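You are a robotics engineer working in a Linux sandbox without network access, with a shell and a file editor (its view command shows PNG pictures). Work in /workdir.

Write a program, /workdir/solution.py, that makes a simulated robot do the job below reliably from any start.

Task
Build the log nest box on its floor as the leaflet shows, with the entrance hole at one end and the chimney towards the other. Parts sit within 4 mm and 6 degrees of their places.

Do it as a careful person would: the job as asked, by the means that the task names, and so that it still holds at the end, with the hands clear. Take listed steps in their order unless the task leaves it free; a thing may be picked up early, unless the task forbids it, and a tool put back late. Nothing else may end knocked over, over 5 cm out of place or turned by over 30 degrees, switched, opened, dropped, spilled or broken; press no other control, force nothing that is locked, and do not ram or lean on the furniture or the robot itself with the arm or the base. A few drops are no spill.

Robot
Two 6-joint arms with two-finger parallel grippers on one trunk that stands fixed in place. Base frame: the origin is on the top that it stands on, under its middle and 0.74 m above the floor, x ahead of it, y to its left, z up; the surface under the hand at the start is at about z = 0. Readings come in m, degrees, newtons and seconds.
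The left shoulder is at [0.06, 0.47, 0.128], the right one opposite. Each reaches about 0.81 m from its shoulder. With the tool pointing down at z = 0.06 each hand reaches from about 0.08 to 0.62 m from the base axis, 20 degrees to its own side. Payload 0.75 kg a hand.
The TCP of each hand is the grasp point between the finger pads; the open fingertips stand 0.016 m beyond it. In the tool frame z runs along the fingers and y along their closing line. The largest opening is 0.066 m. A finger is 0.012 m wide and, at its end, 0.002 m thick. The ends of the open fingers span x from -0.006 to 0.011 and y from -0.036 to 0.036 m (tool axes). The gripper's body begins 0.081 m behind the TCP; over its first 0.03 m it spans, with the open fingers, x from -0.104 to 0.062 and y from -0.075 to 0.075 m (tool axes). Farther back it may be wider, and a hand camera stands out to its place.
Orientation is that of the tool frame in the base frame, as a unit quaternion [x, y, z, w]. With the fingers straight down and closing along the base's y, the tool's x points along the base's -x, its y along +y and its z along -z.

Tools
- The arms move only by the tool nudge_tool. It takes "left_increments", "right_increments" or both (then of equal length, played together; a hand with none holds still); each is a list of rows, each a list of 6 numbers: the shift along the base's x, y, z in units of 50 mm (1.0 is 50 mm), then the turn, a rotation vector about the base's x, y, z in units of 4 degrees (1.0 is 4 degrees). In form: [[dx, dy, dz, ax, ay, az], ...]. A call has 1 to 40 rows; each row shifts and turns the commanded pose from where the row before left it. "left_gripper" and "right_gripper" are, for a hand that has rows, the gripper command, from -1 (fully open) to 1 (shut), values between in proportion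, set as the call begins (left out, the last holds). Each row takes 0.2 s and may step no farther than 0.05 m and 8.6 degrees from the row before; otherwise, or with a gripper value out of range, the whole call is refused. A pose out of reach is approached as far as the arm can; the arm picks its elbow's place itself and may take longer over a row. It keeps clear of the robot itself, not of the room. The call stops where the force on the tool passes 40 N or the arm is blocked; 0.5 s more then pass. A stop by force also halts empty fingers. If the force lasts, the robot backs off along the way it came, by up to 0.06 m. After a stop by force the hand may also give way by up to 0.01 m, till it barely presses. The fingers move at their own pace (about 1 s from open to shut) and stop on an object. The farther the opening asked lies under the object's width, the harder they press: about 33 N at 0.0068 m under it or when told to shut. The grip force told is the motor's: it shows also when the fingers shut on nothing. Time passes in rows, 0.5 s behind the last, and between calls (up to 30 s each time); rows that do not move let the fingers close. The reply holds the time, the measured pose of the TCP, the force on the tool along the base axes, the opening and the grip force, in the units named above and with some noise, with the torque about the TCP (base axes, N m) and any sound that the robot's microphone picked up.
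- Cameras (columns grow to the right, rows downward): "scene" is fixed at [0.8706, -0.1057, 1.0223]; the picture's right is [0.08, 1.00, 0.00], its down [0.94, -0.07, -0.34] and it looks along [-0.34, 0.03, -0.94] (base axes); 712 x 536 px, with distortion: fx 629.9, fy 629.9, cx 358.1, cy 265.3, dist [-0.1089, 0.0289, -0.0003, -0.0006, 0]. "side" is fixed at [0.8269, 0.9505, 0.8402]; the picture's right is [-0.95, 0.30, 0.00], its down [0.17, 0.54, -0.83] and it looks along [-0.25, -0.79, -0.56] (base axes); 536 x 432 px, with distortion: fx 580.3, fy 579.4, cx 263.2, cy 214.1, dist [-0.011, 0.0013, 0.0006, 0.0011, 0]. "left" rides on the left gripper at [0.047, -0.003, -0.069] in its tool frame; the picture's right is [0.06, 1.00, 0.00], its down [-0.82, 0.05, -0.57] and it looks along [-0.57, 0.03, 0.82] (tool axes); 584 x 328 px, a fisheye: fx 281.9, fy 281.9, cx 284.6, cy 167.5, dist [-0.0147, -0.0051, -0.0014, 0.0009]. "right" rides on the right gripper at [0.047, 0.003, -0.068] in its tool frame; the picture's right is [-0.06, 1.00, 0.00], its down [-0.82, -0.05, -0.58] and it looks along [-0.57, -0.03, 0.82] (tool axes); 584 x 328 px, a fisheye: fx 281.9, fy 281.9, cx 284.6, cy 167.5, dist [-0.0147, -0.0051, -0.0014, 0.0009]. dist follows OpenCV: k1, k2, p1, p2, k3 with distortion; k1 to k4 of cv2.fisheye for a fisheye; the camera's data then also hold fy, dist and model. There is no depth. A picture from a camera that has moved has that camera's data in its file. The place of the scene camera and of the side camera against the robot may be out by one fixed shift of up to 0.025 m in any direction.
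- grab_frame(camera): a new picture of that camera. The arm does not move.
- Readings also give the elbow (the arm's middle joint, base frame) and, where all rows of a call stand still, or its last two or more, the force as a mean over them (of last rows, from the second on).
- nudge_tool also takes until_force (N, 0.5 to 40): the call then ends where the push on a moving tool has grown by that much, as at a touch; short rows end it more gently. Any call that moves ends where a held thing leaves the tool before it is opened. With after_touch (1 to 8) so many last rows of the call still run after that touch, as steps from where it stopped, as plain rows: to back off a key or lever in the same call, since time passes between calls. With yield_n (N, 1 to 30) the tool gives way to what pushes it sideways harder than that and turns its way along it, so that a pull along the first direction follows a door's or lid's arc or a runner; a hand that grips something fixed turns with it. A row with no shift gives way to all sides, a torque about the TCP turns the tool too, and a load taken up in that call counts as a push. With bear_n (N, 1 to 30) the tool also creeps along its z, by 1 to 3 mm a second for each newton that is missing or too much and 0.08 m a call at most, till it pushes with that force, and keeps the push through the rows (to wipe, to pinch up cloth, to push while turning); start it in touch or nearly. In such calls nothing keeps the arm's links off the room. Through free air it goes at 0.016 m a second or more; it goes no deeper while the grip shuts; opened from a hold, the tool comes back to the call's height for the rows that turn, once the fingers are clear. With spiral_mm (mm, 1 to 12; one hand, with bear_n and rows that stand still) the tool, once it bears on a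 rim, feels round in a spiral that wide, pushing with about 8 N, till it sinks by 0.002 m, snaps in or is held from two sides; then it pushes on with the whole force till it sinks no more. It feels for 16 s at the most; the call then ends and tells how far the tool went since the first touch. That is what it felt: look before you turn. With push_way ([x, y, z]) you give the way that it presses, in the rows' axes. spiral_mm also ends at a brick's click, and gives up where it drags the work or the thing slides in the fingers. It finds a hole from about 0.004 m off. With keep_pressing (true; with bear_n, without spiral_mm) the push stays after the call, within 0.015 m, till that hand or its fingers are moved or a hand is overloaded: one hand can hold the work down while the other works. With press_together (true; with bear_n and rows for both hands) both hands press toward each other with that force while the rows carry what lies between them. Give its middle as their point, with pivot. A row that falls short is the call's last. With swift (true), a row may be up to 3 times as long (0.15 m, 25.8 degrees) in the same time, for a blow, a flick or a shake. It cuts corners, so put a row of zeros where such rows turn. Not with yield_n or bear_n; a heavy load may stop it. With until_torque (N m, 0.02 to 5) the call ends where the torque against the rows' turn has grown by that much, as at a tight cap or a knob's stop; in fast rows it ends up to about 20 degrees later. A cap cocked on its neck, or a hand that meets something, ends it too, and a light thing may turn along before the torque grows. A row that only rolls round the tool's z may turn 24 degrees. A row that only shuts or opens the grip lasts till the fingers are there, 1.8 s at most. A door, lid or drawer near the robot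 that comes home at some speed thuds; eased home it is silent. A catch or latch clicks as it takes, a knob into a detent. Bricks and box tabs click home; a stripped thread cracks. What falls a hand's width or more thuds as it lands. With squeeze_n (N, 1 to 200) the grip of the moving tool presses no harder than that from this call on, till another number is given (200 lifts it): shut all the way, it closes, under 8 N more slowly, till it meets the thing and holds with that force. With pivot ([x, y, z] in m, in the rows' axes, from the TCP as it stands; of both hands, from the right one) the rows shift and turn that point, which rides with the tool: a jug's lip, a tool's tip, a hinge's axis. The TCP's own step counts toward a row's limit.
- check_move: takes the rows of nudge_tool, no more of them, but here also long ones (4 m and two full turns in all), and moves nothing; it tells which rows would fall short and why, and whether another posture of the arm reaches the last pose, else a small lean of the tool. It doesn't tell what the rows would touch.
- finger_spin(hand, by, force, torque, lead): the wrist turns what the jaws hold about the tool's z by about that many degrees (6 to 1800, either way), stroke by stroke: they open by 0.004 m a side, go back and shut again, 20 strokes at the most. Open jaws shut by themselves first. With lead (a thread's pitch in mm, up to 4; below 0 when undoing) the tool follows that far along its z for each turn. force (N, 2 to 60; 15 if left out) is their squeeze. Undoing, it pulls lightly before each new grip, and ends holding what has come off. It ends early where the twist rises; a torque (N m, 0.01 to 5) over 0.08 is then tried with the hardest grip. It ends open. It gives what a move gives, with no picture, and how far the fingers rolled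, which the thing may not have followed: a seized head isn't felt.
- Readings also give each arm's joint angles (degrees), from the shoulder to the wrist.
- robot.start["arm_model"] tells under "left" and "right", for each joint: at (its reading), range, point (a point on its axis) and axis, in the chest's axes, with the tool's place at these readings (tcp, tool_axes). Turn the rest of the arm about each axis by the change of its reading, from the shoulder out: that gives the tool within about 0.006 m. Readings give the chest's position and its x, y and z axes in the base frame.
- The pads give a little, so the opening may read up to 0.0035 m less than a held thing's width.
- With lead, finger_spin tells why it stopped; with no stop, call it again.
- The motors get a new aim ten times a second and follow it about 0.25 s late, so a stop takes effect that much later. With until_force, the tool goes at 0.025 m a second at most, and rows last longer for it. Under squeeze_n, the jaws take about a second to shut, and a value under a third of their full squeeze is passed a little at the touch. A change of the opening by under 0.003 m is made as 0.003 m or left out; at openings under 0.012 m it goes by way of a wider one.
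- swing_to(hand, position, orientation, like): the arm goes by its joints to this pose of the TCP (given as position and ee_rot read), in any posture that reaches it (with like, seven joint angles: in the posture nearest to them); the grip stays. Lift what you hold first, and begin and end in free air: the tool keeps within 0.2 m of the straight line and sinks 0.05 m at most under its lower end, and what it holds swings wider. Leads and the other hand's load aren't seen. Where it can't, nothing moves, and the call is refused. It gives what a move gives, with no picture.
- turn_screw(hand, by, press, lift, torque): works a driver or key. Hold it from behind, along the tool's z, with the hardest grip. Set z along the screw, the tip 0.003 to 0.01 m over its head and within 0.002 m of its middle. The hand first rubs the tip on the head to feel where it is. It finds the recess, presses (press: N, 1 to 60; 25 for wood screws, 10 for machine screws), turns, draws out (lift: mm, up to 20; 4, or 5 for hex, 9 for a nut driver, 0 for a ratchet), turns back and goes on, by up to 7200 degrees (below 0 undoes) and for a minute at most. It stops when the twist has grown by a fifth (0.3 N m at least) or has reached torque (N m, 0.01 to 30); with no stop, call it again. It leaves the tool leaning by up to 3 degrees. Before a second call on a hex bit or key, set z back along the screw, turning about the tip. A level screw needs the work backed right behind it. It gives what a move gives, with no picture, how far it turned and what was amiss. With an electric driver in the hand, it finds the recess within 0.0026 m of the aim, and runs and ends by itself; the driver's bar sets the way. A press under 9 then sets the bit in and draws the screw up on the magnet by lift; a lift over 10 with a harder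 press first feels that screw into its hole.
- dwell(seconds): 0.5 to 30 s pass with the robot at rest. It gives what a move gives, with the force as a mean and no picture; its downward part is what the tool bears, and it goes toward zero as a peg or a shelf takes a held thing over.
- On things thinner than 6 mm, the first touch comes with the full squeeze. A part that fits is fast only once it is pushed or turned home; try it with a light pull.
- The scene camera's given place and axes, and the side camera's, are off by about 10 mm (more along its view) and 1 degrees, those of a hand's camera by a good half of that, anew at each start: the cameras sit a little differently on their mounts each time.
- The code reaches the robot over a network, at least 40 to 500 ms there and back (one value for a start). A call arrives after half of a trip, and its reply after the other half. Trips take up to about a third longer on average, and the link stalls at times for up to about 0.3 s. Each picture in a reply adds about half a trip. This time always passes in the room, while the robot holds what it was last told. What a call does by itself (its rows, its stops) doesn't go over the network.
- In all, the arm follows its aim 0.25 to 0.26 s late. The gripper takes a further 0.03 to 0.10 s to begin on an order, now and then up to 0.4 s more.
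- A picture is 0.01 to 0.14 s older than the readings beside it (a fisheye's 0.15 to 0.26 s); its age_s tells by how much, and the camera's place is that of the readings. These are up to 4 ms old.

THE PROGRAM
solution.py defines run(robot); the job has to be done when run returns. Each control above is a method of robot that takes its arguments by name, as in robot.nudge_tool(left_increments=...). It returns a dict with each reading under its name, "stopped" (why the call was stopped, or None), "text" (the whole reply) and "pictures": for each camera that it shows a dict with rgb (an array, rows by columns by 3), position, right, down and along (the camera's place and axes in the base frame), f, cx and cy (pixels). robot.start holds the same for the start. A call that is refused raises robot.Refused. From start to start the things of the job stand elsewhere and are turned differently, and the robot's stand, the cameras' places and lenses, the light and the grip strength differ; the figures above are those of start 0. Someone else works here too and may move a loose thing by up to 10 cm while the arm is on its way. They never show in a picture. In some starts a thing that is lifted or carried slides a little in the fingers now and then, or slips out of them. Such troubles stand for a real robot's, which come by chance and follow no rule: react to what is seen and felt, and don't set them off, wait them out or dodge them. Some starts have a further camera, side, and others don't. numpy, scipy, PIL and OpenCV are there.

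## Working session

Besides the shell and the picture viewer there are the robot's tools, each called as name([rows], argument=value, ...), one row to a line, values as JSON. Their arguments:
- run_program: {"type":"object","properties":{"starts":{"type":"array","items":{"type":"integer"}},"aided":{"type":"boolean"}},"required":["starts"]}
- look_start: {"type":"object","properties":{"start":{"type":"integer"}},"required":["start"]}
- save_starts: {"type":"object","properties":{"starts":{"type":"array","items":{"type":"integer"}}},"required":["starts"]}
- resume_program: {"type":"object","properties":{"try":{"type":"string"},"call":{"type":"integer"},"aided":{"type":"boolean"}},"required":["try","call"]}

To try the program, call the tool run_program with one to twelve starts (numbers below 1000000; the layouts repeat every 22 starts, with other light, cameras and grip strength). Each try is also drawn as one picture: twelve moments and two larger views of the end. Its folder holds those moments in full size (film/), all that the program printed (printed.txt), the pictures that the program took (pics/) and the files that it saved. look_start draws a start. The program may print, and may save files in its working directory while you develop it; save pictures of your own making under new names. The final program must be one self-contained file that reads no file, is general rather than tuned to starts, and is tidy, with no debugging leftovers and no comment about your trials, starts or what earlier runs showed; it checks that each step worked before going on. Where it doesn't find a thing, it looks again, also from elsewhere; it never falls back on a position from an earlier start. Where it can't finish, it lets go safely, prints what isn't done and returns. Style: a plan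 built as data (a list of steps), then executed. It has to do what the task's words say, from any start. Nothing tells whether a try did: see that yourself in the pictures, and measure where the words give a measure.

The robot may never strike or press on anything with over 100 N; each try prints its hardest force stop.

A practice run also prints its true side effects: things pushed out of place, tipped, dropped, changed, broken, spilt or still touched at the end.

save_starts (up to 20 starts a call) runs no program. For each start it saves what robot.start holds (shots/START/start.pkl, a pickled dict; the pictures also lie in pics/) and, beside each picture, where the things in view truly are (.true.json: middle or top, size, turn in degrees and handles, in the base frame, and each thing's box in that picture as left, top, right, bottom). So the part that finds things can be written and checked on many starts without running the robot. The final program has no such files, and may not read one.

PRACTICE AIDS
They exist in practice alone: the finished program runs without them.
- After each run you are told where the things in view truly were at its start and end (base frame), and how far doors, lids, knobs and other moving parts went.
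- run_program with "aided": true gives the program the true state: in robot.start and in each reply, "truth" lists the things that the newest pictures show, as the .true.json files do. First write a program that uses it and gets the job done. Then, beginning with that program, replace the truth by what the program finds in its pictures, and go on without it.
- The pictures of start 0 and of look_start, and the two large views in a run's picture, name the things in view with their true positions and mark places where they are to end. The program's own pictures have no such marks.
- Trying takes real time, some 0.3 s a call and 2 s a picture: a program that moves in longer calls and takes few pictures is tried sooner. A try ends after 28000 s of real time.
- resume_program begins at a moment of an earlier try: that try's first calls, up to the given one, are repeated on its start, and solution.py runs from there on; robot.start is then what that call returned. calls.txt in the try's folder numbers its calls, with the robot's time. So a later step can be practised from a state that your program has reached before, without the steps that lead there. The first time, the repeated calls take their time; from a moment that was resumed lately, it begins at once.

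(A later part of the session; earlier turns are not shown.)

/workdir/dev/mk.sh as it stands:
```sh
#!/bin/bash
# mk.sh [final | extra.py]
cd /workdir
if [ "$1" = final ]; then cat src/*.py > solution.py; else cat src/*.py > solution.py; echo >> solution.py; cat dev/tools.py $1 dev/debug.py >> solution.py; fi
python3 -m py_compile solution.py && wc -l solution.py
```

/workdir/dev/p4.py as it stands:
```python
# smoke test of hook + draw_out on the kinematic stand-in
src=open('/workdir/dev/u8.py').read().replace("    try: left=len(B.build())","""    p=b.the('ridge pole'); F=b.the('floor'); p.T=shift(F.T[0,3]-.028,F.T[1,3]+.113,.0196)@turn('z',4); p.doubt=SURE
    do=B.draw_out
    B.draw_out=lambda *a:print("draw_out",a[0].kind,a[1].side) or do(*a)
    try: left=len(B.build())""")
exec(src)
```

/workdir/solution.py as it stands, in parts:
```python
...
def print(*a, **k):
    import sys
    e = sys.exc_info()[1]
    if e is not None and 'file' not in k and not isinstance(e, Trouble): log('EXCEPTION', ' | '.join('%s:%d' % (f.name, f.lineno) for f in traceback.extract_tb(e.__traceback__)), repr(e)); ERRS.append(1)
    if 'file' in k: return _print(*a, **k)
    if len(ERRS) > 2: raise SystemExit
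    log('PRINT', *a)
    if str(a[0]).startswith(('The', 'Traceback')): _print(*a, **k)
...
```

```bash
cd /workdir && cat src/g_routes.py
```

```text
# ---------------------------------------------------------------- choosing grasps and routes

@dataclass(eq=False)
class Grasp:
    """The tool's pose in the frame of the thing that it holds, before and after the pads have squared that thing."""
    T: np.ndarray
    squared: np.ndarray
    thickness: float
    cost: float


LENS = np.array([(47, 0, -69)]) * MM
LEANS, CROSSES, SIDES = range(-60, 61, 10), (0, -12, 12, -24, 24, -32, 32), (turn("x", 90), turn("x", -90))


def grasps(kind, spots, thickness, crosses=(0,), leans=LEANS, frames=(UPRIGHT,)):
    """Grasps at these spots (mm along, mm up) that lean along the thing or across it, and leave the camera its view."""
    made, off_centre = [], 10 if kind == "roof" else 30
    for frame, (along, up), about, lean, cross in itertools.product(frames, spots, (0, 180), leans, crosses):
        spot = frame @ shift(along * MM, 0, max(up, abs(cross) / 6) * MM) @ turn("z", about)
        T, squared = (spot @ turn("x", tilt) @ turn("y", 180 - lean) @ pose(-PINCH) for tilt in (cross, 0))
        sight = SHAPES[kind].clearance(apply(squared, LENS), 35 * MM) / MM
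        if sight > 18:
            cost = (along / off_centre) ** 2 + abs(cross) / 6 + (35 - sight) / 10
            made.append(Grasp(T, squared if cross else T, thickness * MM, cost))
    return made


def bar_grasps(kind, alongs, up, thickness):
    return (grasps(kind, [(along, up) for along in alongs], thickness, CROSSES)
            + grasps(kind, [(along, 0) for along in alongs], thickness, frames=SIDES))


def gable_grasps(kind):
    """By its faces, or between its foot and its slot if it lies flat."""
    flat = [shift(z=29.8 * MM) @ side for side in SIDES]
    return (grasps(kind, [(0, 53), (-24, 50), (24, 50), (-46, 34), (46, 34)], 22, CROSSES)
            + grasps(kind, [(0, 8.5)], 59.5, (0,), (-10, 0, 10), flat)
            + grasps(kind, [(0, 4)], 59.5, (-12, 12), (-10, 0, 10), flat))


GRASPS = {
    "log": bar_grasps("log", (0, -16, 16, -32, 32), 1.5, 22),
    "plain gable": gable_grasps("plain gable"),
    "entrance gable": gable_grasps("entrance gable"),
    "ridge pole": bar_grasps("ridge pole", (0, -12, 12, -24, 24, -36, 36), 2.5, 16),
    "roof": grasps("roof", [(along, 82) for along in (0, -13, 13, -24, 24)], 28),
    "chimney": grasps("chimney", [(0, 0)], 25.5, leans=range(-180, 180, 10), frames=(UPRIGHT, turn("z", 90))),
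}
APPROACH = 0, 15 * MM, 40 * MM
FINGERTIP, DIP = np.array([(8.2, 0, 16), (-2.4, 0, 16)]) * MM, shift(z=-14 * MM)
RIM, IN_THE_OPEN = 17.6 * MM, 150 * MM
MEETING_POINTS = (0.33, 0.37, 0.41, 0.45), (-0.06, 0, 0.06), (0.2, 0.25, 0.29, 0.33)


def sideways(T):
    """Whether the fingers close along the z of the frame in which the tool has this pose."""
    return abs(T[2, 1]) > 0.6


def wrist_of(T):
    return apply(T, np.array([0, 0, -0.1]))


def cheapest(options, surcharge, most=7.0, patience=150):
    """The least costly of (cost, choice) pairs, once a surcharge that is slow to work out is added."""
    best = None
    for cost, choice in sorted(options, key=lambda option: option[0])[:patience]:
        if cost >= most:
            break
        total = cost + surcharge(choice)
        if total < most:
            most, best = total, choice
    return best


class Router:
    """Works out, for one thing and the places where it may go, how the hands can get it there."""

    def __init__(self, bench, thing, places=(), without=None):
        self.bench, self.thing, self.places = bench, thing, places
        self.around = bench.lying(thing, without)
        self.grasps = GRASPS[thing.kind]
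        self.known = {}

    @staticmethod
    def strain(arm, at, T, most_tilt=66):
        """The cost of the arm's posture when it holds the thing at that pose."""
        tool = at @ T
        tilt = np.arccos(np.clip(-tool[2, 2], -1, 1)) / DEG
        if tilt > most_tilt or sideways(tool) and most_tilt < 90:
            return np.inf
        return arm.strain(arm.joints_for(tool)) + 0.5 * (tilt / 55) ** 2

    def squeeze(self, arm, at, T, opening, ample=7 * MM):
        """The surcharge for how tightly the arm passes other things on its way down to the thing at that pose."""
        key = arm, at.tobytes(), T.tobytes(), opening
            things, board = self.around + [Thing(self.thing.kind, at)], self.bench.the("board")
            others = [other for other in self.around if other is not board]
            q, room = arm.posture(at @ T), 1.0
            for height in APPROACH:
                if room < 0.22:
                    break
                body = arm.body(arm.raised(q, height), opening)
                room = min(room, clearance(body[:2], others, ample) / ample,
                           clearance(body[2:], things + [TABLE], 15 * MM) / (15 * MM))
            self.known[key] = np.inf if room < 0.22 else (1 / room - 1) ** 2 + (1 - room)

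    def opening(self, arm, grasp):
        """The surcharge for taking the thing as it lies, and how wide to open for that."""
        options = [(min(grasp.thickness + spare * MM, FULL_WIDTH), cost)
                   for spare, cost in ((24, 0), (17, 0.2), (11, 0.7))]
        return min(((cost + self.squeeze(arm, self.thing.T, grasp.T, opening), opening) for opening, cost in options
                    if self.bench.headroom(self.thing.T @ grasp.T, opening) > 0.8 * MM), default=(np.inf, None))

    def reach(self, arm, T):
        return min(self.strain(arm, place, T) for place in self.places)

    def ends(self, arm, T, thickness):
        """The surcharge for setting the thing in its place with that grasp, and the place."""
        options = [(self.strain(arm, place, T), place) for place in self.places]
        ample = (16 if self.thing.kind == "ridge pole" else 7) * MM
        options = [(cost + self.squeeze(arm, place, T, thickness + 10 * MM, ample), place)
                   for cost, place in options if cost < np.inf]
        return min(options, key=lambda option: option[0], default=(np.inf, None))

    def caution(self, arm, grasp):
        """The surcharge for a grasp that is like one with which the arm has failed to take the thing."""
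        failed = [twins(thing.kind, np.eye(4)) @ other.T
                  for thing, hand, other in self.bench.failures if thing is self.thing and hand is arm]
        return sum(1.5 * np.exp(-(min(distance(grasp.T, T)[1] for T in alike) / 20) ** 2) for alike in failed)

    def takes(self):
        """The arms and grasps that reach the thing as it lies, with their costs; none if something lies on it."""
        if "takes" not in self.known:
            pinned = clearance([Thing(self.thing.kind, shift(z=rise * MM) @ self.thing.T) for rise in (8, 20, 40)],
                               [other for other in self.bench.loose() if other in self.around], MM) < -3 * MM
            options = [(grasp.cost + self.strain(arm, self.thing.T, grasp.T) + self.caution(arm, grasp), (arm, grasp))
                       for arm in self.bench.arms for grasp in self.grasps if not pinned]
            self.known["takes"] = [option for option in options if option[0] < np.inf]
        return self.known["takes"]

    def receivers(self, arm, at_worst=np.inf):
        """The grasps from above, with the cost of reaching the place with them."""
        if (arm, at_worst) not in self.known:
            options = [(grasp.cost + min(at_worst, self.reach(arm, grasp.T)), grasp)
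                       for grasp in self.grasps if grasp.T is grasp.squared and not sideways(grasp.T)]
            self.known[arm, at_worst] = [option for option in options if option[0] < np.inf]
        return self.known[arm, at_worst]

    def place_is_open(self):
        options = [(cost, (arm, grasp.T, grasp.thickness))
                   for arm in self.bench.arms for cost, grasp in self.receivers(arm)]
        return cheapest(options, lambda choice: self.ends(*choice)[0], 10) is not None

    def direct(self):
        """An arm and a grasp that serve both to take the thing and to set it in its place."""
        def surcharge(choice):
            arm, grasp = choice
            cost = self.opening(arm, grasp)[0]
            if cost == np.inf:
                return cost
            return cost + self.ends(arm, grasp.squared, grasp.thickness)[0] - self.reach(arm, grasp.squared)

        options = [(cost + self.reach(arm, grasp.squared), (arm, grasp)) for cost, (arm, grasp) in self.takes()]
        return cheapest(options, surcharge, 6.5)

    def apart(self, T, thickness, grasp):
        """The surcharge for how near two hands come that hold the thing at once."""
        key = T.tobytes(), grasp
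            gone = T @ shift(z=-30 * MM) if sideways(T) else shift(z=30 * MM) @ T
            pairs = [(gone, grasp.T)] + [(T, shift(z=rise * MM) @ grasp.T) for rise in (0, 28, 55)]
            openings = min(thickness + 20 * MM, FULL_WIDTH), grasp.thickness + 24 * MM
            room = min(clearance(*map(gripper, pair, openings), 25 * MM) for pair in pairs)
            self.known[key] = np.inf if room < 7 * MM else 0.6 * (25 * MM / room - 1) ** 2

    def taker(self, giver, T, thickness, most):
        """The cost and the grasp with which the other arm can take the thing over, to seat it or just to right it."""
        arm, at_worst = giver.other, 3 if sideways(T) else np.inf

        def surcharge(grasp):
            cost = self.apart(T, thickness, grasp)
            if cost == np.inf:
                return cost
            seating = min(at_worst, self.ends(arm, grasp.T, grasp.thickness)[0])
            return cost + seating - min(at_worst, self.reach(arm, grasp.T))

        facing = {grasp: cost + self.caution(arm, grasp) for cost, grasp in self.receivers(arm, at_worst)
                  if np.linalg.norm(wrist_of(grasp.T) - wrist_of(T)) > 0.11}
        grasp = cheapest(zip(facing.values(), facing), surcharge, most, 40)
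        return (np.inf, None) if grasp is None else (facing[grasp] + surcharge(grasp), grasp)

    def relay(self):
        """An arm and a grasp with which to take the thing so that the other arm can take it over."""
        def surcharge(choice):
            arm, grasp = choice
            cost = self.opening(arm, grasp)[0]
            return cost if cost == np.inf else cost + self.taker(arm, grasp.squared, grasp.thickness, 7)[0]

        options = [(cost, (arm, grasp)) for cost, (arm, grasp) in self.takes()
                   if sideways(grasp.T) or abs(wrist_of(grasp.T)[0]) > 55 * MM and self.receivers(arm.other)]
        return cheapest(options, surcharge, 12, 40)

    def any_grasp(self):
        return cheapest(self.takes(), lambda choice: self.opening(*choice)[0], 12, 400)

    def hook(self):
        """An arm, a pose of its shut fingers over the gap between the thing and the box, and the way out from there."""
        at, floor, options = self.thing.T, self.bench.the("floor"), []
        side = max((floor.T @ turn("z", degrees) for degrees in range(0, 360, 90)),
                   key=lambda T: T[:3, 0] @ (self.thing.middle - floor.middle))
        skin = apply(inverse(side) @ at, self.thing.shape.skin)
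        for share in 0.5, 0.15, 0.85:
            along = skin[:, 1].min() + share * np.ptp(skin[:, 1])
            section = skin[np.abs(skin[:, 1] - along) < 8 * MM]
            spot = np.array([section[:, 0].min() - 5 * MM, along, max(RIM, *section[:, 2]) + 4 * MM])
            way = pose((IN_THE_OPEN - spot[0]) * side[:3, 0])
            after = Thing(self.thing.kind, shift(z=6 * MM) @ way @ at)
            if spot[0] > IN_THE_OPEN - 15 * MM or clearance([after], self.around) < 0:
                continue
            for yaw, lean, roll in itertools.product(range(0, 360, 20), (15, 30, 45), range(0, 360, 30)):
                tool = tool_pose(0, 0, 0, yaw, lean) @ turn("z", roll)
                lowest = min(apply(tool, FINGERTIP), key=lambda corner: corner[2])
                T = inverse(at) @ pose(apply(side, spot) - lowest) @ tool
                touch = Grasp(T, T, 0, 6 * abs(share - 0.5))
                options += [(touch.cost + self.caution(arm, touch) + self.strain(arm, at, T), (arm, touch, way))
                            for arm in self.bench.arms]

        def surcharge(choice):
            arm, touch, way = choice
            cost = self.strain(arm, way @ DIP @ at, touch.T) + self.strain(arm, DIP @ at, touch.T)
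            if cost == np.inf or clearance(gripper(DIP @ at @ touch.T, 0)[2:], self.around) < 5 * MM:
                return np.inf
            return cost / 2 + self.squeeze(arm, at, touch.T, 0) + self.squeeze(arm, way @ DIP @ at, touch.T, 0)

        return cheapest(options, surcharge, 12, 1500)

    def meeting(self, giver, grasp):
        """Where in the air the giver should hold the thing for the other arm."""
        taker, held = giver.other, inverse(giver.grip)
        between = shift(*-(apply(held, PINCH) + apply(grasp.T, PINCH)) / 2)
        options = []
        for x, y, z, yaw in itertools.product(*MEETING_POINTS, range(0, 360, 15)):
            at = shift(x, y, z) @ turn("z", yaw) @ between
            cost = self.strain(giver, at, held, 110)
            options.append((cost + self.strain(taker, at, grasp.T) if cost < np.inf else cost, at))

        def surcharge(at):
            giving, taking = giver.body(giver.joints_for(at @ held)), taker.body(taker.joints_for(at @ grasp.T))
            room = min(clearance(giving + taking + [Thing(self.thing.kind, at)], self.around, 50 * MM),
                       clearance(giving[3:], taking, 50 * MM), clearance(giving, taking[3:], 50 * MM))
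            return np.inf if room < 24 * MM else 2 * (1 - room / (50 * MM))

        return cheapest(options, surcharge, 10)

    def spot(self, arm, away_from=None):
        """A spot on or beside the board to put the thing down on, well within reach and with room all round."""
        board, held = self.bench.the("board"), inverse(arm.grip)
        rest = levelled(turn("z", -heading(self.thing.T)) @ pose(rotation=self.thing.T[:3, :3]))
        others = [other for other in self.around if other is not board]
        next_grasps = [(cost, hand, grasp) for hand in self.bench.arms if self.places
                       for cost, grasp in sorted(self.receivers(hand), key=lambda option: option[0])[:8]]
        options = []
        xs, ys, far_edge = np.linspace(-0.14, 0.14, 8), np.linspace(-0.56, 0.56, 33), board.T[0, 3] + 0.17
        for x, y, yaw in itertools.product(xs, ys, range(0, 360, 30)):
            thing = Thing(self.thing.kind, board.T @ shift(x, y) @ turn("z", yaw) @ rest)
            reach = np.linalg.norm(thing.T[:3, 3] - arm.shoulder)
            if reach < 0.65 and lay(thing, board) and apply(thing.T, thing.shape.corners)[:, 0].max() < far_edge:
                near = 0 if away_from is None else 40 * max(0, 0.2 - np.linalg.norm(thing.middle - away_from))
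                beside = abs(y) > board.shape.high[1]
                options.append((self.strain(arm, thing.T, held) + 8 * abs(reach - 0.45) + near + beside, thing))

        def surcharge(thing):
            room = clearance([thing], others, 60 * MM)
            if room < 10 * MM:
                return np.inf
            onward = min([self.strain(hand, thing.T, grasp.T) + cost for cost, hand, grasp in next_grasps] + [3])
            tight = min(9, self.squeeze(arm, thing.T, held, arm.thickness + 10 * MM))
            return 5 * (1 - room / (60 * MM)) + tight + onward * bool(next_grasps)

        thing = cheapest(options, surcharge, 19, len(options))
        return thing and thing.T
```

```bash
cd /workdir && bash dev/mk.sh final && awk 'length>120' solution.py | wc -l && grep -n "open(\|pickle\|truth\|SPY\|START" solution.py | head; python3 -c "import solution; print(solution.run)"; cp solution.py dev/solution_final_027.py
```

```text
2334 solution.py
0
1719:    def place_is_open(self):
2192:        if routers[0].place_is_open():
2203:                if router.place_is_open() and means(router) and (other is thing or Router(bench, other).any_grasp()):
<function run at 0x7f6d5521b2e0>
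```

run_program(starts=[162])

```text
start 162: the program ran to its end; ended at 1553 s after 772 calls; force stops 0; side effects: none; picture: runs/027_start162/film.png
truly, at the start (base frame, m): nest box floor middle [0.44, -0.07, 0.027], turned 90.0 degrees; notched log middle [0.572, -0.215, 0.024], turned 180.0 degrees; notched log middle [0.572, -0.268, 0.024], turned 180.0 degrees; notched log middle [0.572, -0.321, 0.024], turned 180.0 degrees; notched log middle [0.572, -0.374, 0.024], turned 180.0 degrees; notched log middle [0.558, -0.411, 0.024], turned -1.0 degrees; notched log middle [0.607, -0.455, 0.024], turned 178.0 degrees; notched log middle [0.462, -0.276, 0.024], turned 90.0 degrees; notched log middle [0.403, -0.295, 0.024], turned 90.0 degrees; notched log middle [0.64, -0.07, 0.024], turned 90.0 degrees; notched log middle [0.585, -0.07, 0.024], turned 90.0 degrees; notched log middle [0.64, 0.13, 0.024], turned 90.0 degrees; notched log middle [0.43, 0.067, 0.024], turned 180.0 degrees; entrance gable middle [0.585, 0.13, 0.05], turned 90.0 degrees; plain gable middle [0.35, -0.295, 0.05], turned 90.0 degrees; ridge pole middle [0.43, 0.122, 0.02], turned 90.0 degrees
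truly, at the end (base frame, m): nest box floor middle [0.44, -0.07, 0.027], turned 90.0 degrees; notched log middle [0.441, -0.125, 0.054], turned -180.0 degrees; notched log middle [0.441, -0.125, 0.078], turned -180.0 degrees; notched log middle [0.441, -0.013, 0.078], turned 0.0 degrees; notched log middle [0.497, -0.069, 0.09], turned -90.0 degrees; notched log middle [0.385, -0.07, 0.09], turned 90.0 degrees; notched log middle [0.441, -0.126, 0.101], turned -180.0 degrees; notched log middle [0.497, -0.069, 0.066], turned 90.0 degrees; notched log middle [0.386, -0.069, 0.066], turned 90.0 degrees; notched log middle [0.441, -0.013, 0.054], turned -180.0 degrees; notched log middle [0.385, -0.069, 0.042], turned 90.0 degrees; notched log middle [0.441, -0.013, 0.101], turned -180.0 degrees; notched log middle [0.497, -0.069, 0.042], turned 90.0 degrees; entrance gable middle [0.497, -0.07, 0.14], turned 90.0 degrees; plain gable middle [0.385, -0.07, 0.14], turned 90.0 degrees; ridge pole middle [0.442, -0.07, 0.169], turned -90.0 degrees
Stage 9: the ridge pole does not go down into its place.
The nest box is built. No part is seen more than 3.3 mm beside its place.
```

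```bash
cd /workdir && cmp solution.py dev/solution_final_027.py && ls runs | tail -5 && cat runs/027_start162/printed.txt && cat dev/ends.py && python3 dev/ends.py runs/027_*
```

```text
025_start163
026_start156
026_start163
026_start164
027_start162
Stage 9: the ridge pole does not go down into its place.
The nest box is built. No part is seen more than 3.3 mm beside its place.
import sys,glob,cv2,json,numpy as np,re
ims=[]
for d in sys.argv[1:]:
    P=sorted(glob.glob(d+'/pics/*.png'),key=lambda p:int(re.search(r'pics/(\d+)',p).group(1)))
    sc=[p for p in P if 'scene' in p][-1]; im=cv2.imread(sc); j=json.load(open(sc[:-4]+'.json'))
    v=np.array([.44,-.07,.12])-np.array(j['position']); z=v@j['along']; u=j['cx']+j['f']*(v@j['right'])/z; w=j['cy']+j['f']*(v@j['down'])/z
    r=int(j['f']*.17/z); c=cv2.getRectSubPix(im,(2*r,2*r),(float(u),float(w))); c=cv2.resize(c,(300,300),interpolation=cv2.INTER_CUBIC)
    cv2.putText(c,d.split('start')[-1],(4,20),0,.7,(0,255,255),2); ims.append(c)
while len(ims)%4: ims.append(ims[0]*0)
cv2.imwrite('v/a.png',np.vstack([np.hstack(ims[i:i+4]) for i in range(0,len(ims),4)]))
```

```bash
cd /workdir && cat src/h_job.py
```

```text
# ---------------------------------------------------------------- the plan, as the leaflet shows it

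@dataclass(eq=False)
class Step:
    """One part, its pose on the floor (x along the sills, towards the chimney) and the stage that it rests on."""
    stage: int
    kind: str
    place: np.ndarray
    on: int


SILL, COURSE, WALL = 18 * MM, 12 * MM, 56 * MM
EAVES = SILL + 6 * COURSE
ACROSS = turn("z", 90)

FOUNDATION = Step(1, "floor", np.eye(4), 0)
PLAN = [
    *(Step(1 + n, "log", shift(z=SILL + n * COURSE) @ turn("z", 90 * (n % 2)) @ shift(y=side * WALL), n)
      for n in range(1, 7) for side in (1, -1)),
    Step(8, "entrance gable", shift(-WALL, 0, EAVES) @ ACROSS, 7),
    Step(8, "plain gable", shift(WALL, 0, EAVES) @ ACROSS, 7),
    Step(9, "ridge pole", shift(z=EAVES + 67.5 * MM), 8),
    Step(10, "roof", shift(z=EAVES + 15.3 * MM), 8),
    Step(11, "chimney", shift(40.2 * MM, 0, EAVES + 126.6 * MM), 10),
]

# Where a part meets the parts below.
JOINTS = np.array([(-WALL, 0, 0), (WALL, 0, 0)])

# How high over its seat a part waits, and at what height it is sure to have engaged (mm).
DESCENTS = {"log": (13, 0), "plain gable": (14, 0), "entrance gable": (14, 0),
            "ridge pole": (22, 9), "roof": (22, 0), "chimney": (24, 11)}

# A part that lands on a rim is rubbed round through these shifts.
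RUB = [shift()] + [shift(*turn("z", degrees)[:2, 0] * radius * MM)
                   for radius, step in ((1.7, 60), (3.1, 36)) for degrees in range(0, 360, step)]

# A part that keeps catching at one end is aimed, try by try, so many mm towards that end and degrees about the other.
DODGES = (1.6, 0), (1.6, 0.7), (1.6, -0.7), (3, 0), (-1.6, 0), (0, 0)

MOST_SETBACKS = 12


def misfit(thing, seat):
    """How far a part is off its seat at each of its two joints: along, across and upwards."""
    joints = JOINTS * (0.2 if thing.kind == "chimney" else 1)
    return (apply(inverse(seat) @ nearest_twin(thing, seat), joints) - joints) * (1, 1, np.sign(seat[2, 2]))


def high_end(thing, seat):
    """The end at which a part is caught, 1 or -1 along its seat, or 0 if it lies about level."""
    rise, = np.diff(misfit(thing, seat)[:, 2])
    return np.sign(rise) * (abs(rise) > 7 * MM)


def underside(thing, T):
    return T[:3, 3] + (0, 0, thing.shape.low[2])


def squared(grip, grasp):
    """A thing's pose in the tool's frame once the pads have turned it parallel to themselves and centred it."""
    spot, normal = apply(grip @ grasp.squared, PINCH), (grip @ grasp.squared)[:3, 1]
    turned = moved(pose(spot), [0, 0, 0, *np.cross(normal, (0, 1, 0))]) @ pose(-spot) @ grip
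    return shift(y=-spot[1]) @ turned


# ---------------------------------------------------------------- carrying it out

class Builder:
    def __init__(self, robot):
        self.bench = Bench(robot)
        self.done, self.tries = {}, collections.Counter()
        self.snags, self.fumbled = collections.defaultdict(list), None

    def prepare(self):
        """Finds everything, and settles which way round the box goes: the chimney towards the arm that fetches it."""
        bench = self.bench
        bench.survey()
        floor = bench.the("floor")
        shoulder = bench.nearest_first((bench.the("chimney") or floor).middle)[0].shoulder
        floor.T = max(twins("floor", floor.T), key=lambda T: T[:3, 0] @ (shoulder - floor.middle))
        bench.built[floor] = None
        self.done[FOUNDATION] = floor

    def seat(self, step):
        """Where a part belongs on those below as they truly lie, drawn a little towards its place on the floor."""
        floor, pull, joints = self.bench.the("floor"), 0.4 * MM, []
        bearers = [old for old in self.done if old.stage == step.on]
        for joint in apply(step.place, JOINTS):
            below = min(bearers, key=lambda old: np.linalg.norm(old.place[:3, 3] - joint))
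            actual = apply(nearest_twin(self.done[below], floor.T @ below.place) @ inverse(below.place), joint)
            joints.append(actual + np.clip(apply(floor.T, joint) - actual, -pull, pull))
        T = floor.T @ step.place
        skew = np.cross(T[:3, 0], unit(joints[1] - joints[0]))
        return moved(pose(np.mean(joints, axis=0), T[:3, :3]), [0, 0, 0, *skew])

    def places(self, step):
        return twins(step.kind, self.seat(step))

    def aim(self, step, thing):
        """The seat as the part is turned, or a pose a little beside it once the part has caught at one end."""
        place, snags = min(self.places(step), key=lambda T: distance(T, thing.T)[1]), self.snags[step]
        if not snags:
            return place
        end, (along, degrees) = np.sign(place[:3, 0] @ snags[-1]), DODGES[(len(snags) - 1) % len(DODGES)]
        return place @ shift(-end * WALL) @ turn("z", degrees) @ shift(end * (WALL + along * MM))

    def sits(self, step, thing):
        """Whether the right part is down in its seat."""
        seat = self.seat(step)
        off = misfit(thing, seat)
        return (thing.kind == step.kind and np.linalg.norm(off[:, :2].mean(0)) < (3 + 0.2 * self.tries[step]) * MM
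                and np.abs(off[:, 2]).max() < 3.5 * MM and distance(nearest_twin(thing, seat), seat)[1] < 5)

    def offset(self, step, thing):
        """How far a part stands beside its place on the floor, in that place's axes, and the place."""
        place = min(twins(step.kind, self.bench.the("floor").T @ step.place), key=lambda T: distance(T, thing.T)[1])
        return misfit(thing, place)[:, :2].mean(0), place

    def level(self, step, thing):
        """Takes a seated part to lie level at the height of its place."""
        floor = self.bench.the("floor")
        on_floor = levelled(inverse(floor.T) @ nearest_twin(thing, floor.T @ step.place))
        thing.T = floor.T @ shift(z=step.place[2, 3] - on_floor[2, 3]) @ on_floor

    # -- handling one part

    def watch(self, arm, q, subjects):
        """Sends the other hand to where it best sees the load in that posture, the subjects below it and the floor."""
        bench, watcher, floor = self.bench, arm.other, self.bench.the("floor")
        load, = arm.cargo(q)
        things = bench.lying() + [load]
        working = [part for height in (0, 70 * MM) for part in arm.body(arm.raised(q, height))] + [load]
        view = copy.copy(bench.close_up)
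        view.riding, view.screens = gripper(inverse(watcher.mount), FULL_WIDTH)[:2], arm.body(q)
        prior = np.linalg.inv(spread(3, 2))

        def blur(posture):
            if clearance(watcher.body(posture, FULL_WIDTH), working, 50 * MM) < 49 * MM:
                return np.inf
            view.T = watcher.tool(posture) @ watcher.mount
            line = view.outline(things, 8, list(dict.fromkeys([load, floor, *subjects])))
            J = np.hstack([line.pull, np.cross(line.point - load.T[:3, 3], line.pull)])
            parts = (J[np.isin(line.owner, list(map(things.index, group)))] for group in ([load], subjects, [floor]))
            doubt = sum(share * np.linalg.inv(part.T @ part + prior) for share, part in zip((1, 1, 0.5), parts))
            return np.sqrt(np.diag(doubt) @ SEATING ** -2) + 0.1 * watcher.strain(posture)

        options = [posture for point in (load.middle, (load.middle + floor.middle) / 2)
                   for posture in bench.viewpoints(watcher, point, (0.17, 0.23, 0.3, 0.38), SHALLOW, 30 * MM)]
        best = min(options, key=blur, default=None)
        if best is None or blur(best) == np.inf:
            bench.park(watcher)
            return []
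        if blur(watcher.q) > 1.15 * blur(best):
            if bench.apart(watcher, best) < 35 * MM:
                bench.travel(arm, arm.raised(q, 60 * MM))
            bench.travel(watcher, best, FULL_WIDTH)
        return [watcher]

    def approach(self, arm, thing, grasp, opening):
        """Brings the fingers to a thing, be it lying or held by the other hand."""
        bench, giver = self.bench, self.bench.holder(thing)
        eyes = [arm] + [giver] * bool(giver)
        bench.failures.append((thing, arm, grasp))
        bench.travel(arm, arm.raised(arm.posture(thing.T @ grasp.T), 55 * MM), opening)
        if abs(arm.width - opening) > 4 * MM:
            arm.set_opening(opening)
        start = thing.T
        for _ in range(5):
            support = bench.look(*eyes)[thing]
            unseen = support.poor if giver else support.doubtful
            if unseen and thing.T is start and thing in bench.loose():
                bench.lose(thing)
            if unseen or np.greater(distance(thing.T, start), (15 * MM, 20)).any():
                raise Trouble(f"the {thing.kind} is not where it was")
            T = thing.T @ grasp.T
            if not giver and Router(bench, thing).squeeze(arm, thing.T, grasp.T, opening) == np.inf:
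                raise Trouble(f"the way to the {thing.kind} is no longer free")
            if arm.poise(T, apply(T, PINCH), TAKING, 26 * MM) < 5 * MM:
                break
        for _ in range(3):
            if abs(arm.tool()[2, 3] - T[2, 3]) > 1.5 * MM:
                arm.descend(T, apply(T, PINCH), TAKING, 0.3)
        if arm.tool()[2, 3] - T[2, 3] > 4 * MM:
            raise Trouble(f"the fingers met something on their way to the {thing.kind}")

    def draw_out(self, thing, arm, touch, way):
        """Hooks the shut fingertips behind a thing that lies too near the box to be gripped, and slides it away."""
        self.approach(arm, thing, touch, 0)
        T = DIP @ thing.T @ touch.T
        arm.descend(T, apply(T, PINCH), TAKING, 0.15)
        arm.move(arm.posture(way @ T), pace=0.15, touching=True)
        thing.T, thing.doubt = way @ thing.T, thing.doubt + ROUGHLY
        arm.move(arm.raised(arm.q, 60 * MM), pace=0.5)
        self.bench.park(arm)

    def take(self, arm, thing, grasp, opening):
        bench, giver = self.bench, self.bench.holder(thing)
        self.approach(arm, thing, grasp, opening)
        arm.set_opening(0)
        if not -5 * MM < arm.width - grasp.thickness < 7 * MM:
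            arm.set_opening(opening)
            raise Trouble(f"the fingers missed the {thing.kind}")
        if giver:
            giver.set_opening(min(giver.thickness + 20 * MM, FULL_WIDTH))
            giver.load = None
        arm.load, arm.grip, arm.thickness = thing, inverse(arm.tool()) @ thing.T, grasp.thickness
        if arm.width < grasp.thickness:
            arm.grip = squared(arm.grip, grasp)
        bench.unbuild(thing)
        bench.failures.pop()
        self.fumbled = None
        if giver:
            giver.move(giver.withdrawn(55 * MM), pace=0.5)
            bench.park(giver, False)
        else:
            arm.move(arm.raised(arm.q, 50 * MM), pace=0.5)
        self.check_load(arm)

    def check_load(self, arm, *watchers):
        if arm.has_lost_load() or self.bench.look(arm, *watchers)[arm.load].poor:
            raise Trouble(f"the {arm.load.kind} is no longer held as it was")

    def let_go(self, arm):
        """Opens the hand and lifts it clear."""
        arm.load.doubt = JUST_LET_GO
        arm.load = None
        arm.set_opening(min(arm.thickness + 10 * MM, FULL_WIDTH))
        arm.move(arm.withdrawn(55 * MM), pace=0.5)

    def lower(self, arm, T, tolerance=SEATING, bearing=False):
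        """Lowers the load until its underside bears lightly at that pose."""
        arm.descend(shift(z=-1.5 * MM) @ T @ inverse(arm.grip), underside(arm.load, T), tolerance, 0.15, bearing)

    def rub(self, arm, T):
        """Rubs the load round on a rim, or only presses one that is caught at one end. Tells whether it sinks."""
        rim = arm.load.T[2, 3]
        for aside in RUB[:1] if high_end(arm.load, T) else RUB:
            self.lower(arm, aside @ T, RUBBING, True)
            if arm.load.T[2, 3] < rim - 2.7 * MM or arm.has_lost_load():
                return True
        return False

    def bring_down(self, arm, place, engaged, watchers):
        """Lowers the load to where it engages, and from there into its seat. Tells whether it is seen to be down."""
        def is_down(T, tolerance):
            self.check_load(arm, *watchers)
            return misfit(arm.load, T)[:, 2].max() < tolerance * MM

        goal = shift(z=engaged) @ place
        self.lower(arm, goal)
        if not (is_down(goal, 3.5) or self.rub(arm, goal) and is_down(goal, 3.5)):
            return False
        if engaged:
            self.lower(arm, shift(*(arm.load.T - place)[:2, 3]) @ place, bearing=True)
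        return not engaged or is_down(place, 6.5)

    def centre(self, arm, step, watchers):
        """Pushes a seated load, within the play of the joints below it, towards its place on the floor."""
        for attempt in range(3):
            off, place = self.offset(step, arm.load)
            if np.linalg.norm(off) < (2 if step.kind == "chimney" else 1.2) * MM:
                break
            beyond = np.clip(-0.5 * attempt * off, -2 * MM, 2 * MM)
            self.lower(arm, place @ shift(*beyond, MM * np.sign(place[2, 2])), RUBBING, True)
            self.check_load(arm, *watchers)

    def set_in(self, arm, step, place):
        """Sets the arm's load in its seat, and lets go once it is seen to be down."""
        bench, thing = self.bench, arm.load
        hover, engaged = np.array(DESCENTS[thing.kind]) * MM
        q = arm.posture(place @ inverse(arm.grip))
        below = [part for old, part in self.done.items() if old.stage >= step.on - 1 or step.kind == "roof"]
        watchers = self.watch(arm, arm.raised(q, hover), below)
        bench.travel(arm, arm.raised(q, hover + 25 * MM), make_room=not watchers)
        for _ in range(4):
            for _ in range(5):
                self.check_load(arm, *watchers)
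                place = self.aim(step, thing)
                if arm.poise(place @ inverse(arm.grip), underside(thing, place), SEATING, hover) < 3 * MM:
                    break
            if thing.kind != step.kind:
                raise Trouble("this is the other gable")
            if self.bring_down(arm, place, engaged, watchers):
                self.centre(arm, step, watchers)
                bench.built[thing] = next(part for old, part in self.done.items() if old.stage == step.on)
                self.done[step] = thing
                self.let_go(arm)
                bench.look(arm, *watchers)
                astray = np.linalg.norm(self.offset(step, thing)[0]) > 2.6 * MM
                if astray and self.tries[step] < 3 and step.kind != "chimney":
                    del self.done[step]
                return
            if high_end(thing, place):
                self.snags[step].append(high_end(thing, place) * place[:3, 0])
            arm.move(arm.raised(arm.q, hover), pace=0.3)
        raise Trouble(f"the {thing.kind} does not go down into its place")

    def put_down(self, arm, away_from=None, places=()):
        """Lays the arm's load on a free spot of the board."""
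        bench = self.bench
        at = Router(bench, arm.load, places).spot(arm, away_from)
        if at is None:
            raise Trouble(f"there is no room to put the {arm.load.kind} down")
        bench.travel(arm, arm.raised(arm.posture(at @ inverse(arm.grip)), 55 * MM))
        bench.look(arm)
        if distance(arm.load.T, at)[1] > 12:
            dangling = replace(arm.load)
            lay(dangling, bench.the("board"))
            at = dangling.T
        at = shift(z=max(0, 1.5 * MM - bench.headroom(at @ inverse(arm.grip), arm.thickness))) @ at
        arm.poise(at @ inverse(arm.grip), at[:3, 3], TAKING, 12 * MM)
        self.lower(arm, at)
        self.let_go(arm)
        bench.look(arm)

    def pick(self, router, choice):
        arm, grasp = choice
        self.take(arm, router.thing, grasp, router.opening(arm, grasp)[1])
        return arm

    def clear_away(self, thing):
        router = Router(self.bench, thing)
        choice, origin = router.any_grasp(), thing.middle
        if choice:
            return self.put_down(self.pick(router, choice), origin)
        hook = router.hook()
        if hook is None:
            raise Trouble(f"the {thing.kind} is in the way and cannot be taken")
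        return self.draw_out(thing, *hook)

    # -- one step of the plan

    def fetch(self, step, parts):
        """Takes up one of the parts, or else moves it or a thing that hinders. Tells which arm holds the part."""
        bench, places = self.bench, self.places(step)
        routers = [Router(bench, thing, places) for thing in parts]
        if routers[0].place_is_open():
            for routes in (Router.direct, Router.relay), (Router.any_grasp,):
                for router, route in itertools.product(routers, routes):
                    choice = route(router)
                    if choice:
                        return self.pick(router, choice)
        for means, thing in itertools.product((Router.any_grasp, Router.hook), parts):
            ends = [Thing(thing.kind, T) for T in (thing.T, places[0])]
            near = sorted(bench.loose(), key=lambda other: min(clearance([other], [end], 0.2) for end in ends))
            for other in near[:6]:
                router = Router(bench, thing, places, other)
                if router.place_is_open() and means(router) and (other is thing or Router(bench, other).any_grasp()):
                    return self.clear_away(other)
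        raise Trouble(f"no {step.kind} can be brought to its place")

    def deliver(self, step, arm):
        """Gets a held part into its seat: at once, by way of the other hand, or else puts it down to take it anew."""
        bench = self.bench
        for _ in range(3):
            router, taker = Router(bench, arm.load, self.places(step)), arm.other
            cost, place = router.ends(arm, inverse(arm.grip), arm.thickness)
            grasp = None if cost < 6 else router.taker(arm, inverse(arm.grip), arm.thickness, min(cost, 12))[1]
            at = grasp and router.meeting(arm, grasp)
            if at is None:
                break
            bench.park(taker)
            bench.travel(arm, arm.posture(at @ inverse(arm.grip)))
            self.check_load(arm)
            self.take(taker, arm.load, grasp, grasp.thickness + 24 * MM)
            arm = taker
        if cost < 12:
            self.set_in(arm, step, place)
        else:
            self.put_down(arm, places=self.places(step))

    def strays(self):
        """The things on the box that have no business there, uppermost first."""
        bench, floor = self.bench, self.bench.the("floor")
        over_floor = [thing for thing in bench.loose()
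                      if (np.abs(apply(inverse(floor.T) @ thing.T, thing.shape.skin)[:, :2]).max(1) < 88 * MM).any()]
        struck_off = [thing for thing in bench.built if thing not in self.done.values()]
        return sorted(over_floor, key=lambda thing: -thing.middle[2]) + struck_off[::-1]

    def carry_out(self, step):
        """Makes one move towards the step. Parts nearest to the box go first, while its walls are low."""
        bench, strays = self.bench, self.strays()
        arm = next((arm for arm in bench.arms if arm.load), None)
        if arm and (strays or arm.load.kind != step.kind):
            return self.put_down(arm)
        if len(strays) > 1 or strays and strays[0].kind != step.kind:
            return self.clear_away(strays[0])
        if not arm:
            parts = strays or [thing for thing in bench.loose() if thing.kind == step.kind]
            if not parts:
                return bench.hunt()
            box = bench.the("floor").middle
            arm = self.fetch(step, sorted(parts, key=lambda thing: np.linalg.norm(thing.middle - box)))
        if arm:
            self.deliver(step, arm)

    # -- the whole job

    def review(self):
        """Looks over the bench, and strikes off each top part that is not in its seat. Tells which steps are left."""
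        bench, top = self.bench, max(step.stage for step in self.done)
        bench.covered = {thing for step, thing in self.done.items() if FOUNDATION.stage < step.stage < top}
        bench.glance()
        bench.inspect()
        if any(bench.missing.values()) and not bench.hunted:
            bench.hunt()
        for step, thing in list(self.done.items())[1:]:
            if thing in bench.built and (step.stage < top or self.sits(step, thing)):
                self.level(step, thing)
            else:
                del self.done[step]
        if max(step.stage for step in self.done) < top:
            return self.review()
        return [step for step in PLAN if step not in self.done]

    def recover(self):
        """After a mishap: notes what was dropped, gets the hands clear, and puts down an ill-held or stubborn load."""
        bench = self.bench
        for arm in sorted(bench.arms, key=lambda arm: arm.load is not None):
            if arm.has_lost_load():
                bench.lose(arm.load)
                arm.load = None
            if not arm.load and arm.width < 32 * MM:
                arm.set_opening(max(arm.width + 10 * MM, 25 * MM))
            if bench.room(arm, arm.q).min() < 20 * MM:
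                arm.move(arm.raised(arm.q, 50 * MM) if arm.load else arm.withdrawn(55 * MM), pace=0.4)
        for arm in bench.arms:
            if not arm.load:
                bench.park(arm, False)
        for arm in bench.arms:
            if arm.load and (bench.look(arm)[arm.load].poor or arm.load is self.fumbled):
                self.put_down(arm)
            self.fumbled = arm.load or self.fumbled

    def build(self):
        """Works through the plan until it is done or one step has failed too often. Tells which steps are left."""
        left, troubled = list(PLAN), False
        while left and self.tries[left[0]] < MOST_SETBACKS:
            step = None
            try:
                if troubled:
                    self.recover()
                if not self.done:
                    self.prepare()
                left, troubled = self.review(), False
                for step in left[:1]:
                    self.tries[step] += 1
                    self.carry_out(step)
            except Exception as trouble:
                print(f"Stage {left[0].stage}: {trouble}.")
                self.tries[left[0]] += step is None
                troubled = True
        return left

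    def finish(self):
        """Lays down whatever is still held, and takes both hands clear of the work."""
        for attempt in range(3):
            try:
                if attempt:
                    self.recover()
                for arm in self.bench.arms:
                    if arm.load:
                        self.put_down(arm)
                for arm in self.bench.arms:
                    self.bench.park(arm)
                return
            except Exception as trouble:
                print(f"While clearing up: {trouble}.")


def run(robot):
    builder = Builder(robot)
    left = builder.build()
    builder.finish()
    for step in left:
        print(f"Not done: the {step.kind} of stage {step.stage}.")
    if not left:
        worst = max(np.linalg.norm(builder.offset(step, thing)[0]) for step, thing in builder.done.items())
        print(f"The nest box is built. No part is seen more than {worst / MM:.1f} mm beside its place.")
```

View /workdir/runs/027_start162/film.png

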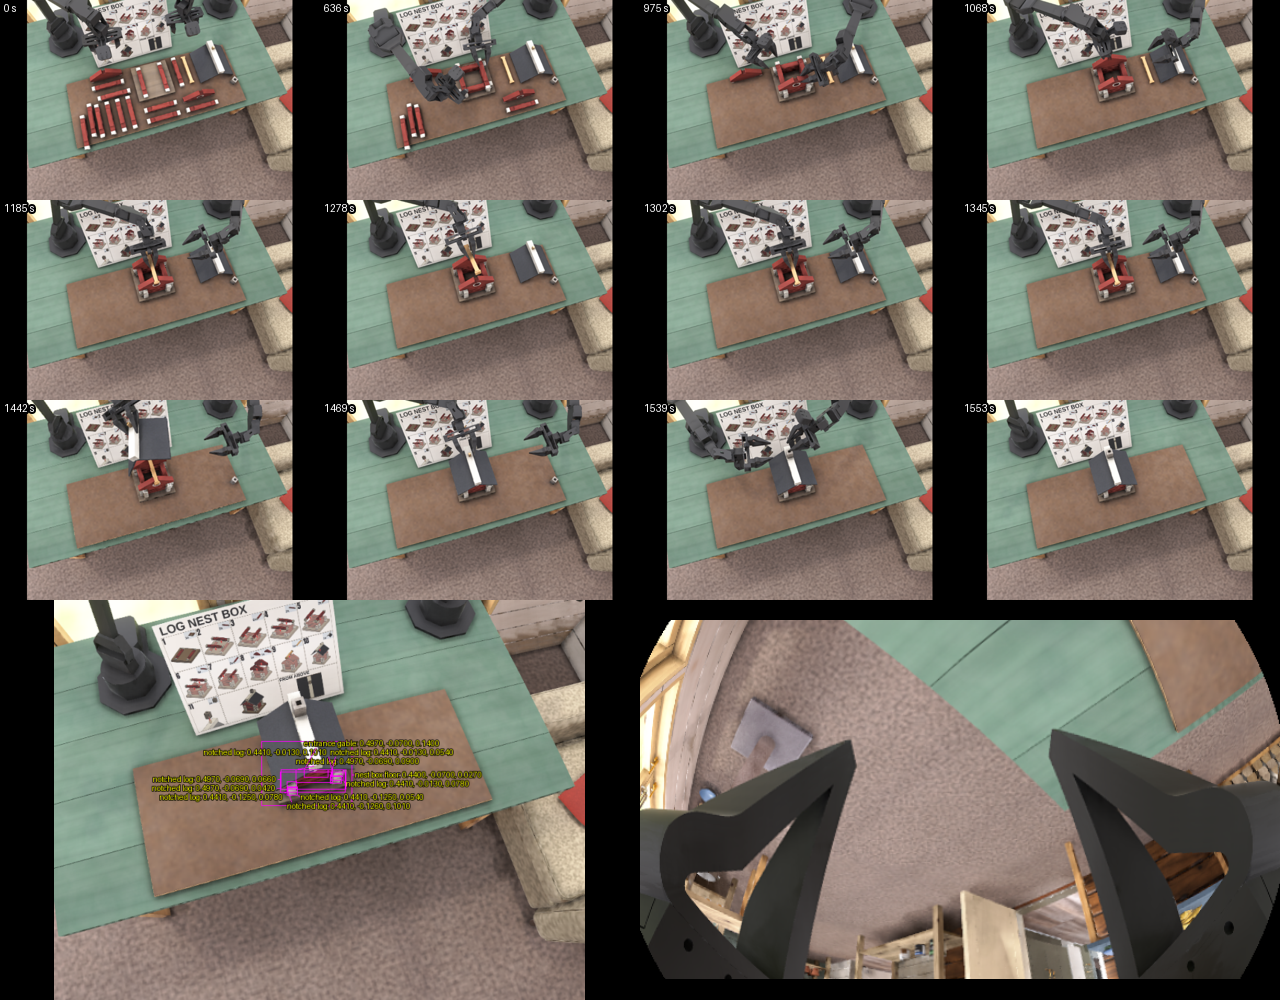

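```bash
cd /workdir && export OMP_NUM_THREADS=1 && bash dev/mk.sh dev/wrap_hook.py && (FROM=9 timeout 500 python3 dev/p4.py 9 2>&1 | tail -8)
```

```text
2529 solution.py
draw_out ridge pole left
9 False [] 9.7s 9 30
9 True ['Lrid(412,92) o-24 l40 c0 w40', 'gap19', '>Rrid(331,-65) o12 l-30 c0 w40', 'NEAR14'] 6.1s 30 87
10 True ['Lroo(422,259) o-13 l30 c0 w52', 'gap12', '>Rroo(329,0) o13 l-50 c0 w52'] 5.4s 51 149
11 True ['Lchi(642,340) o0 l0 c50 w49'] 2.8s 63 177
9 left 0 {'pick': 3, 'hand': 2, 'near14': 1} cpu 38 sim 177
```

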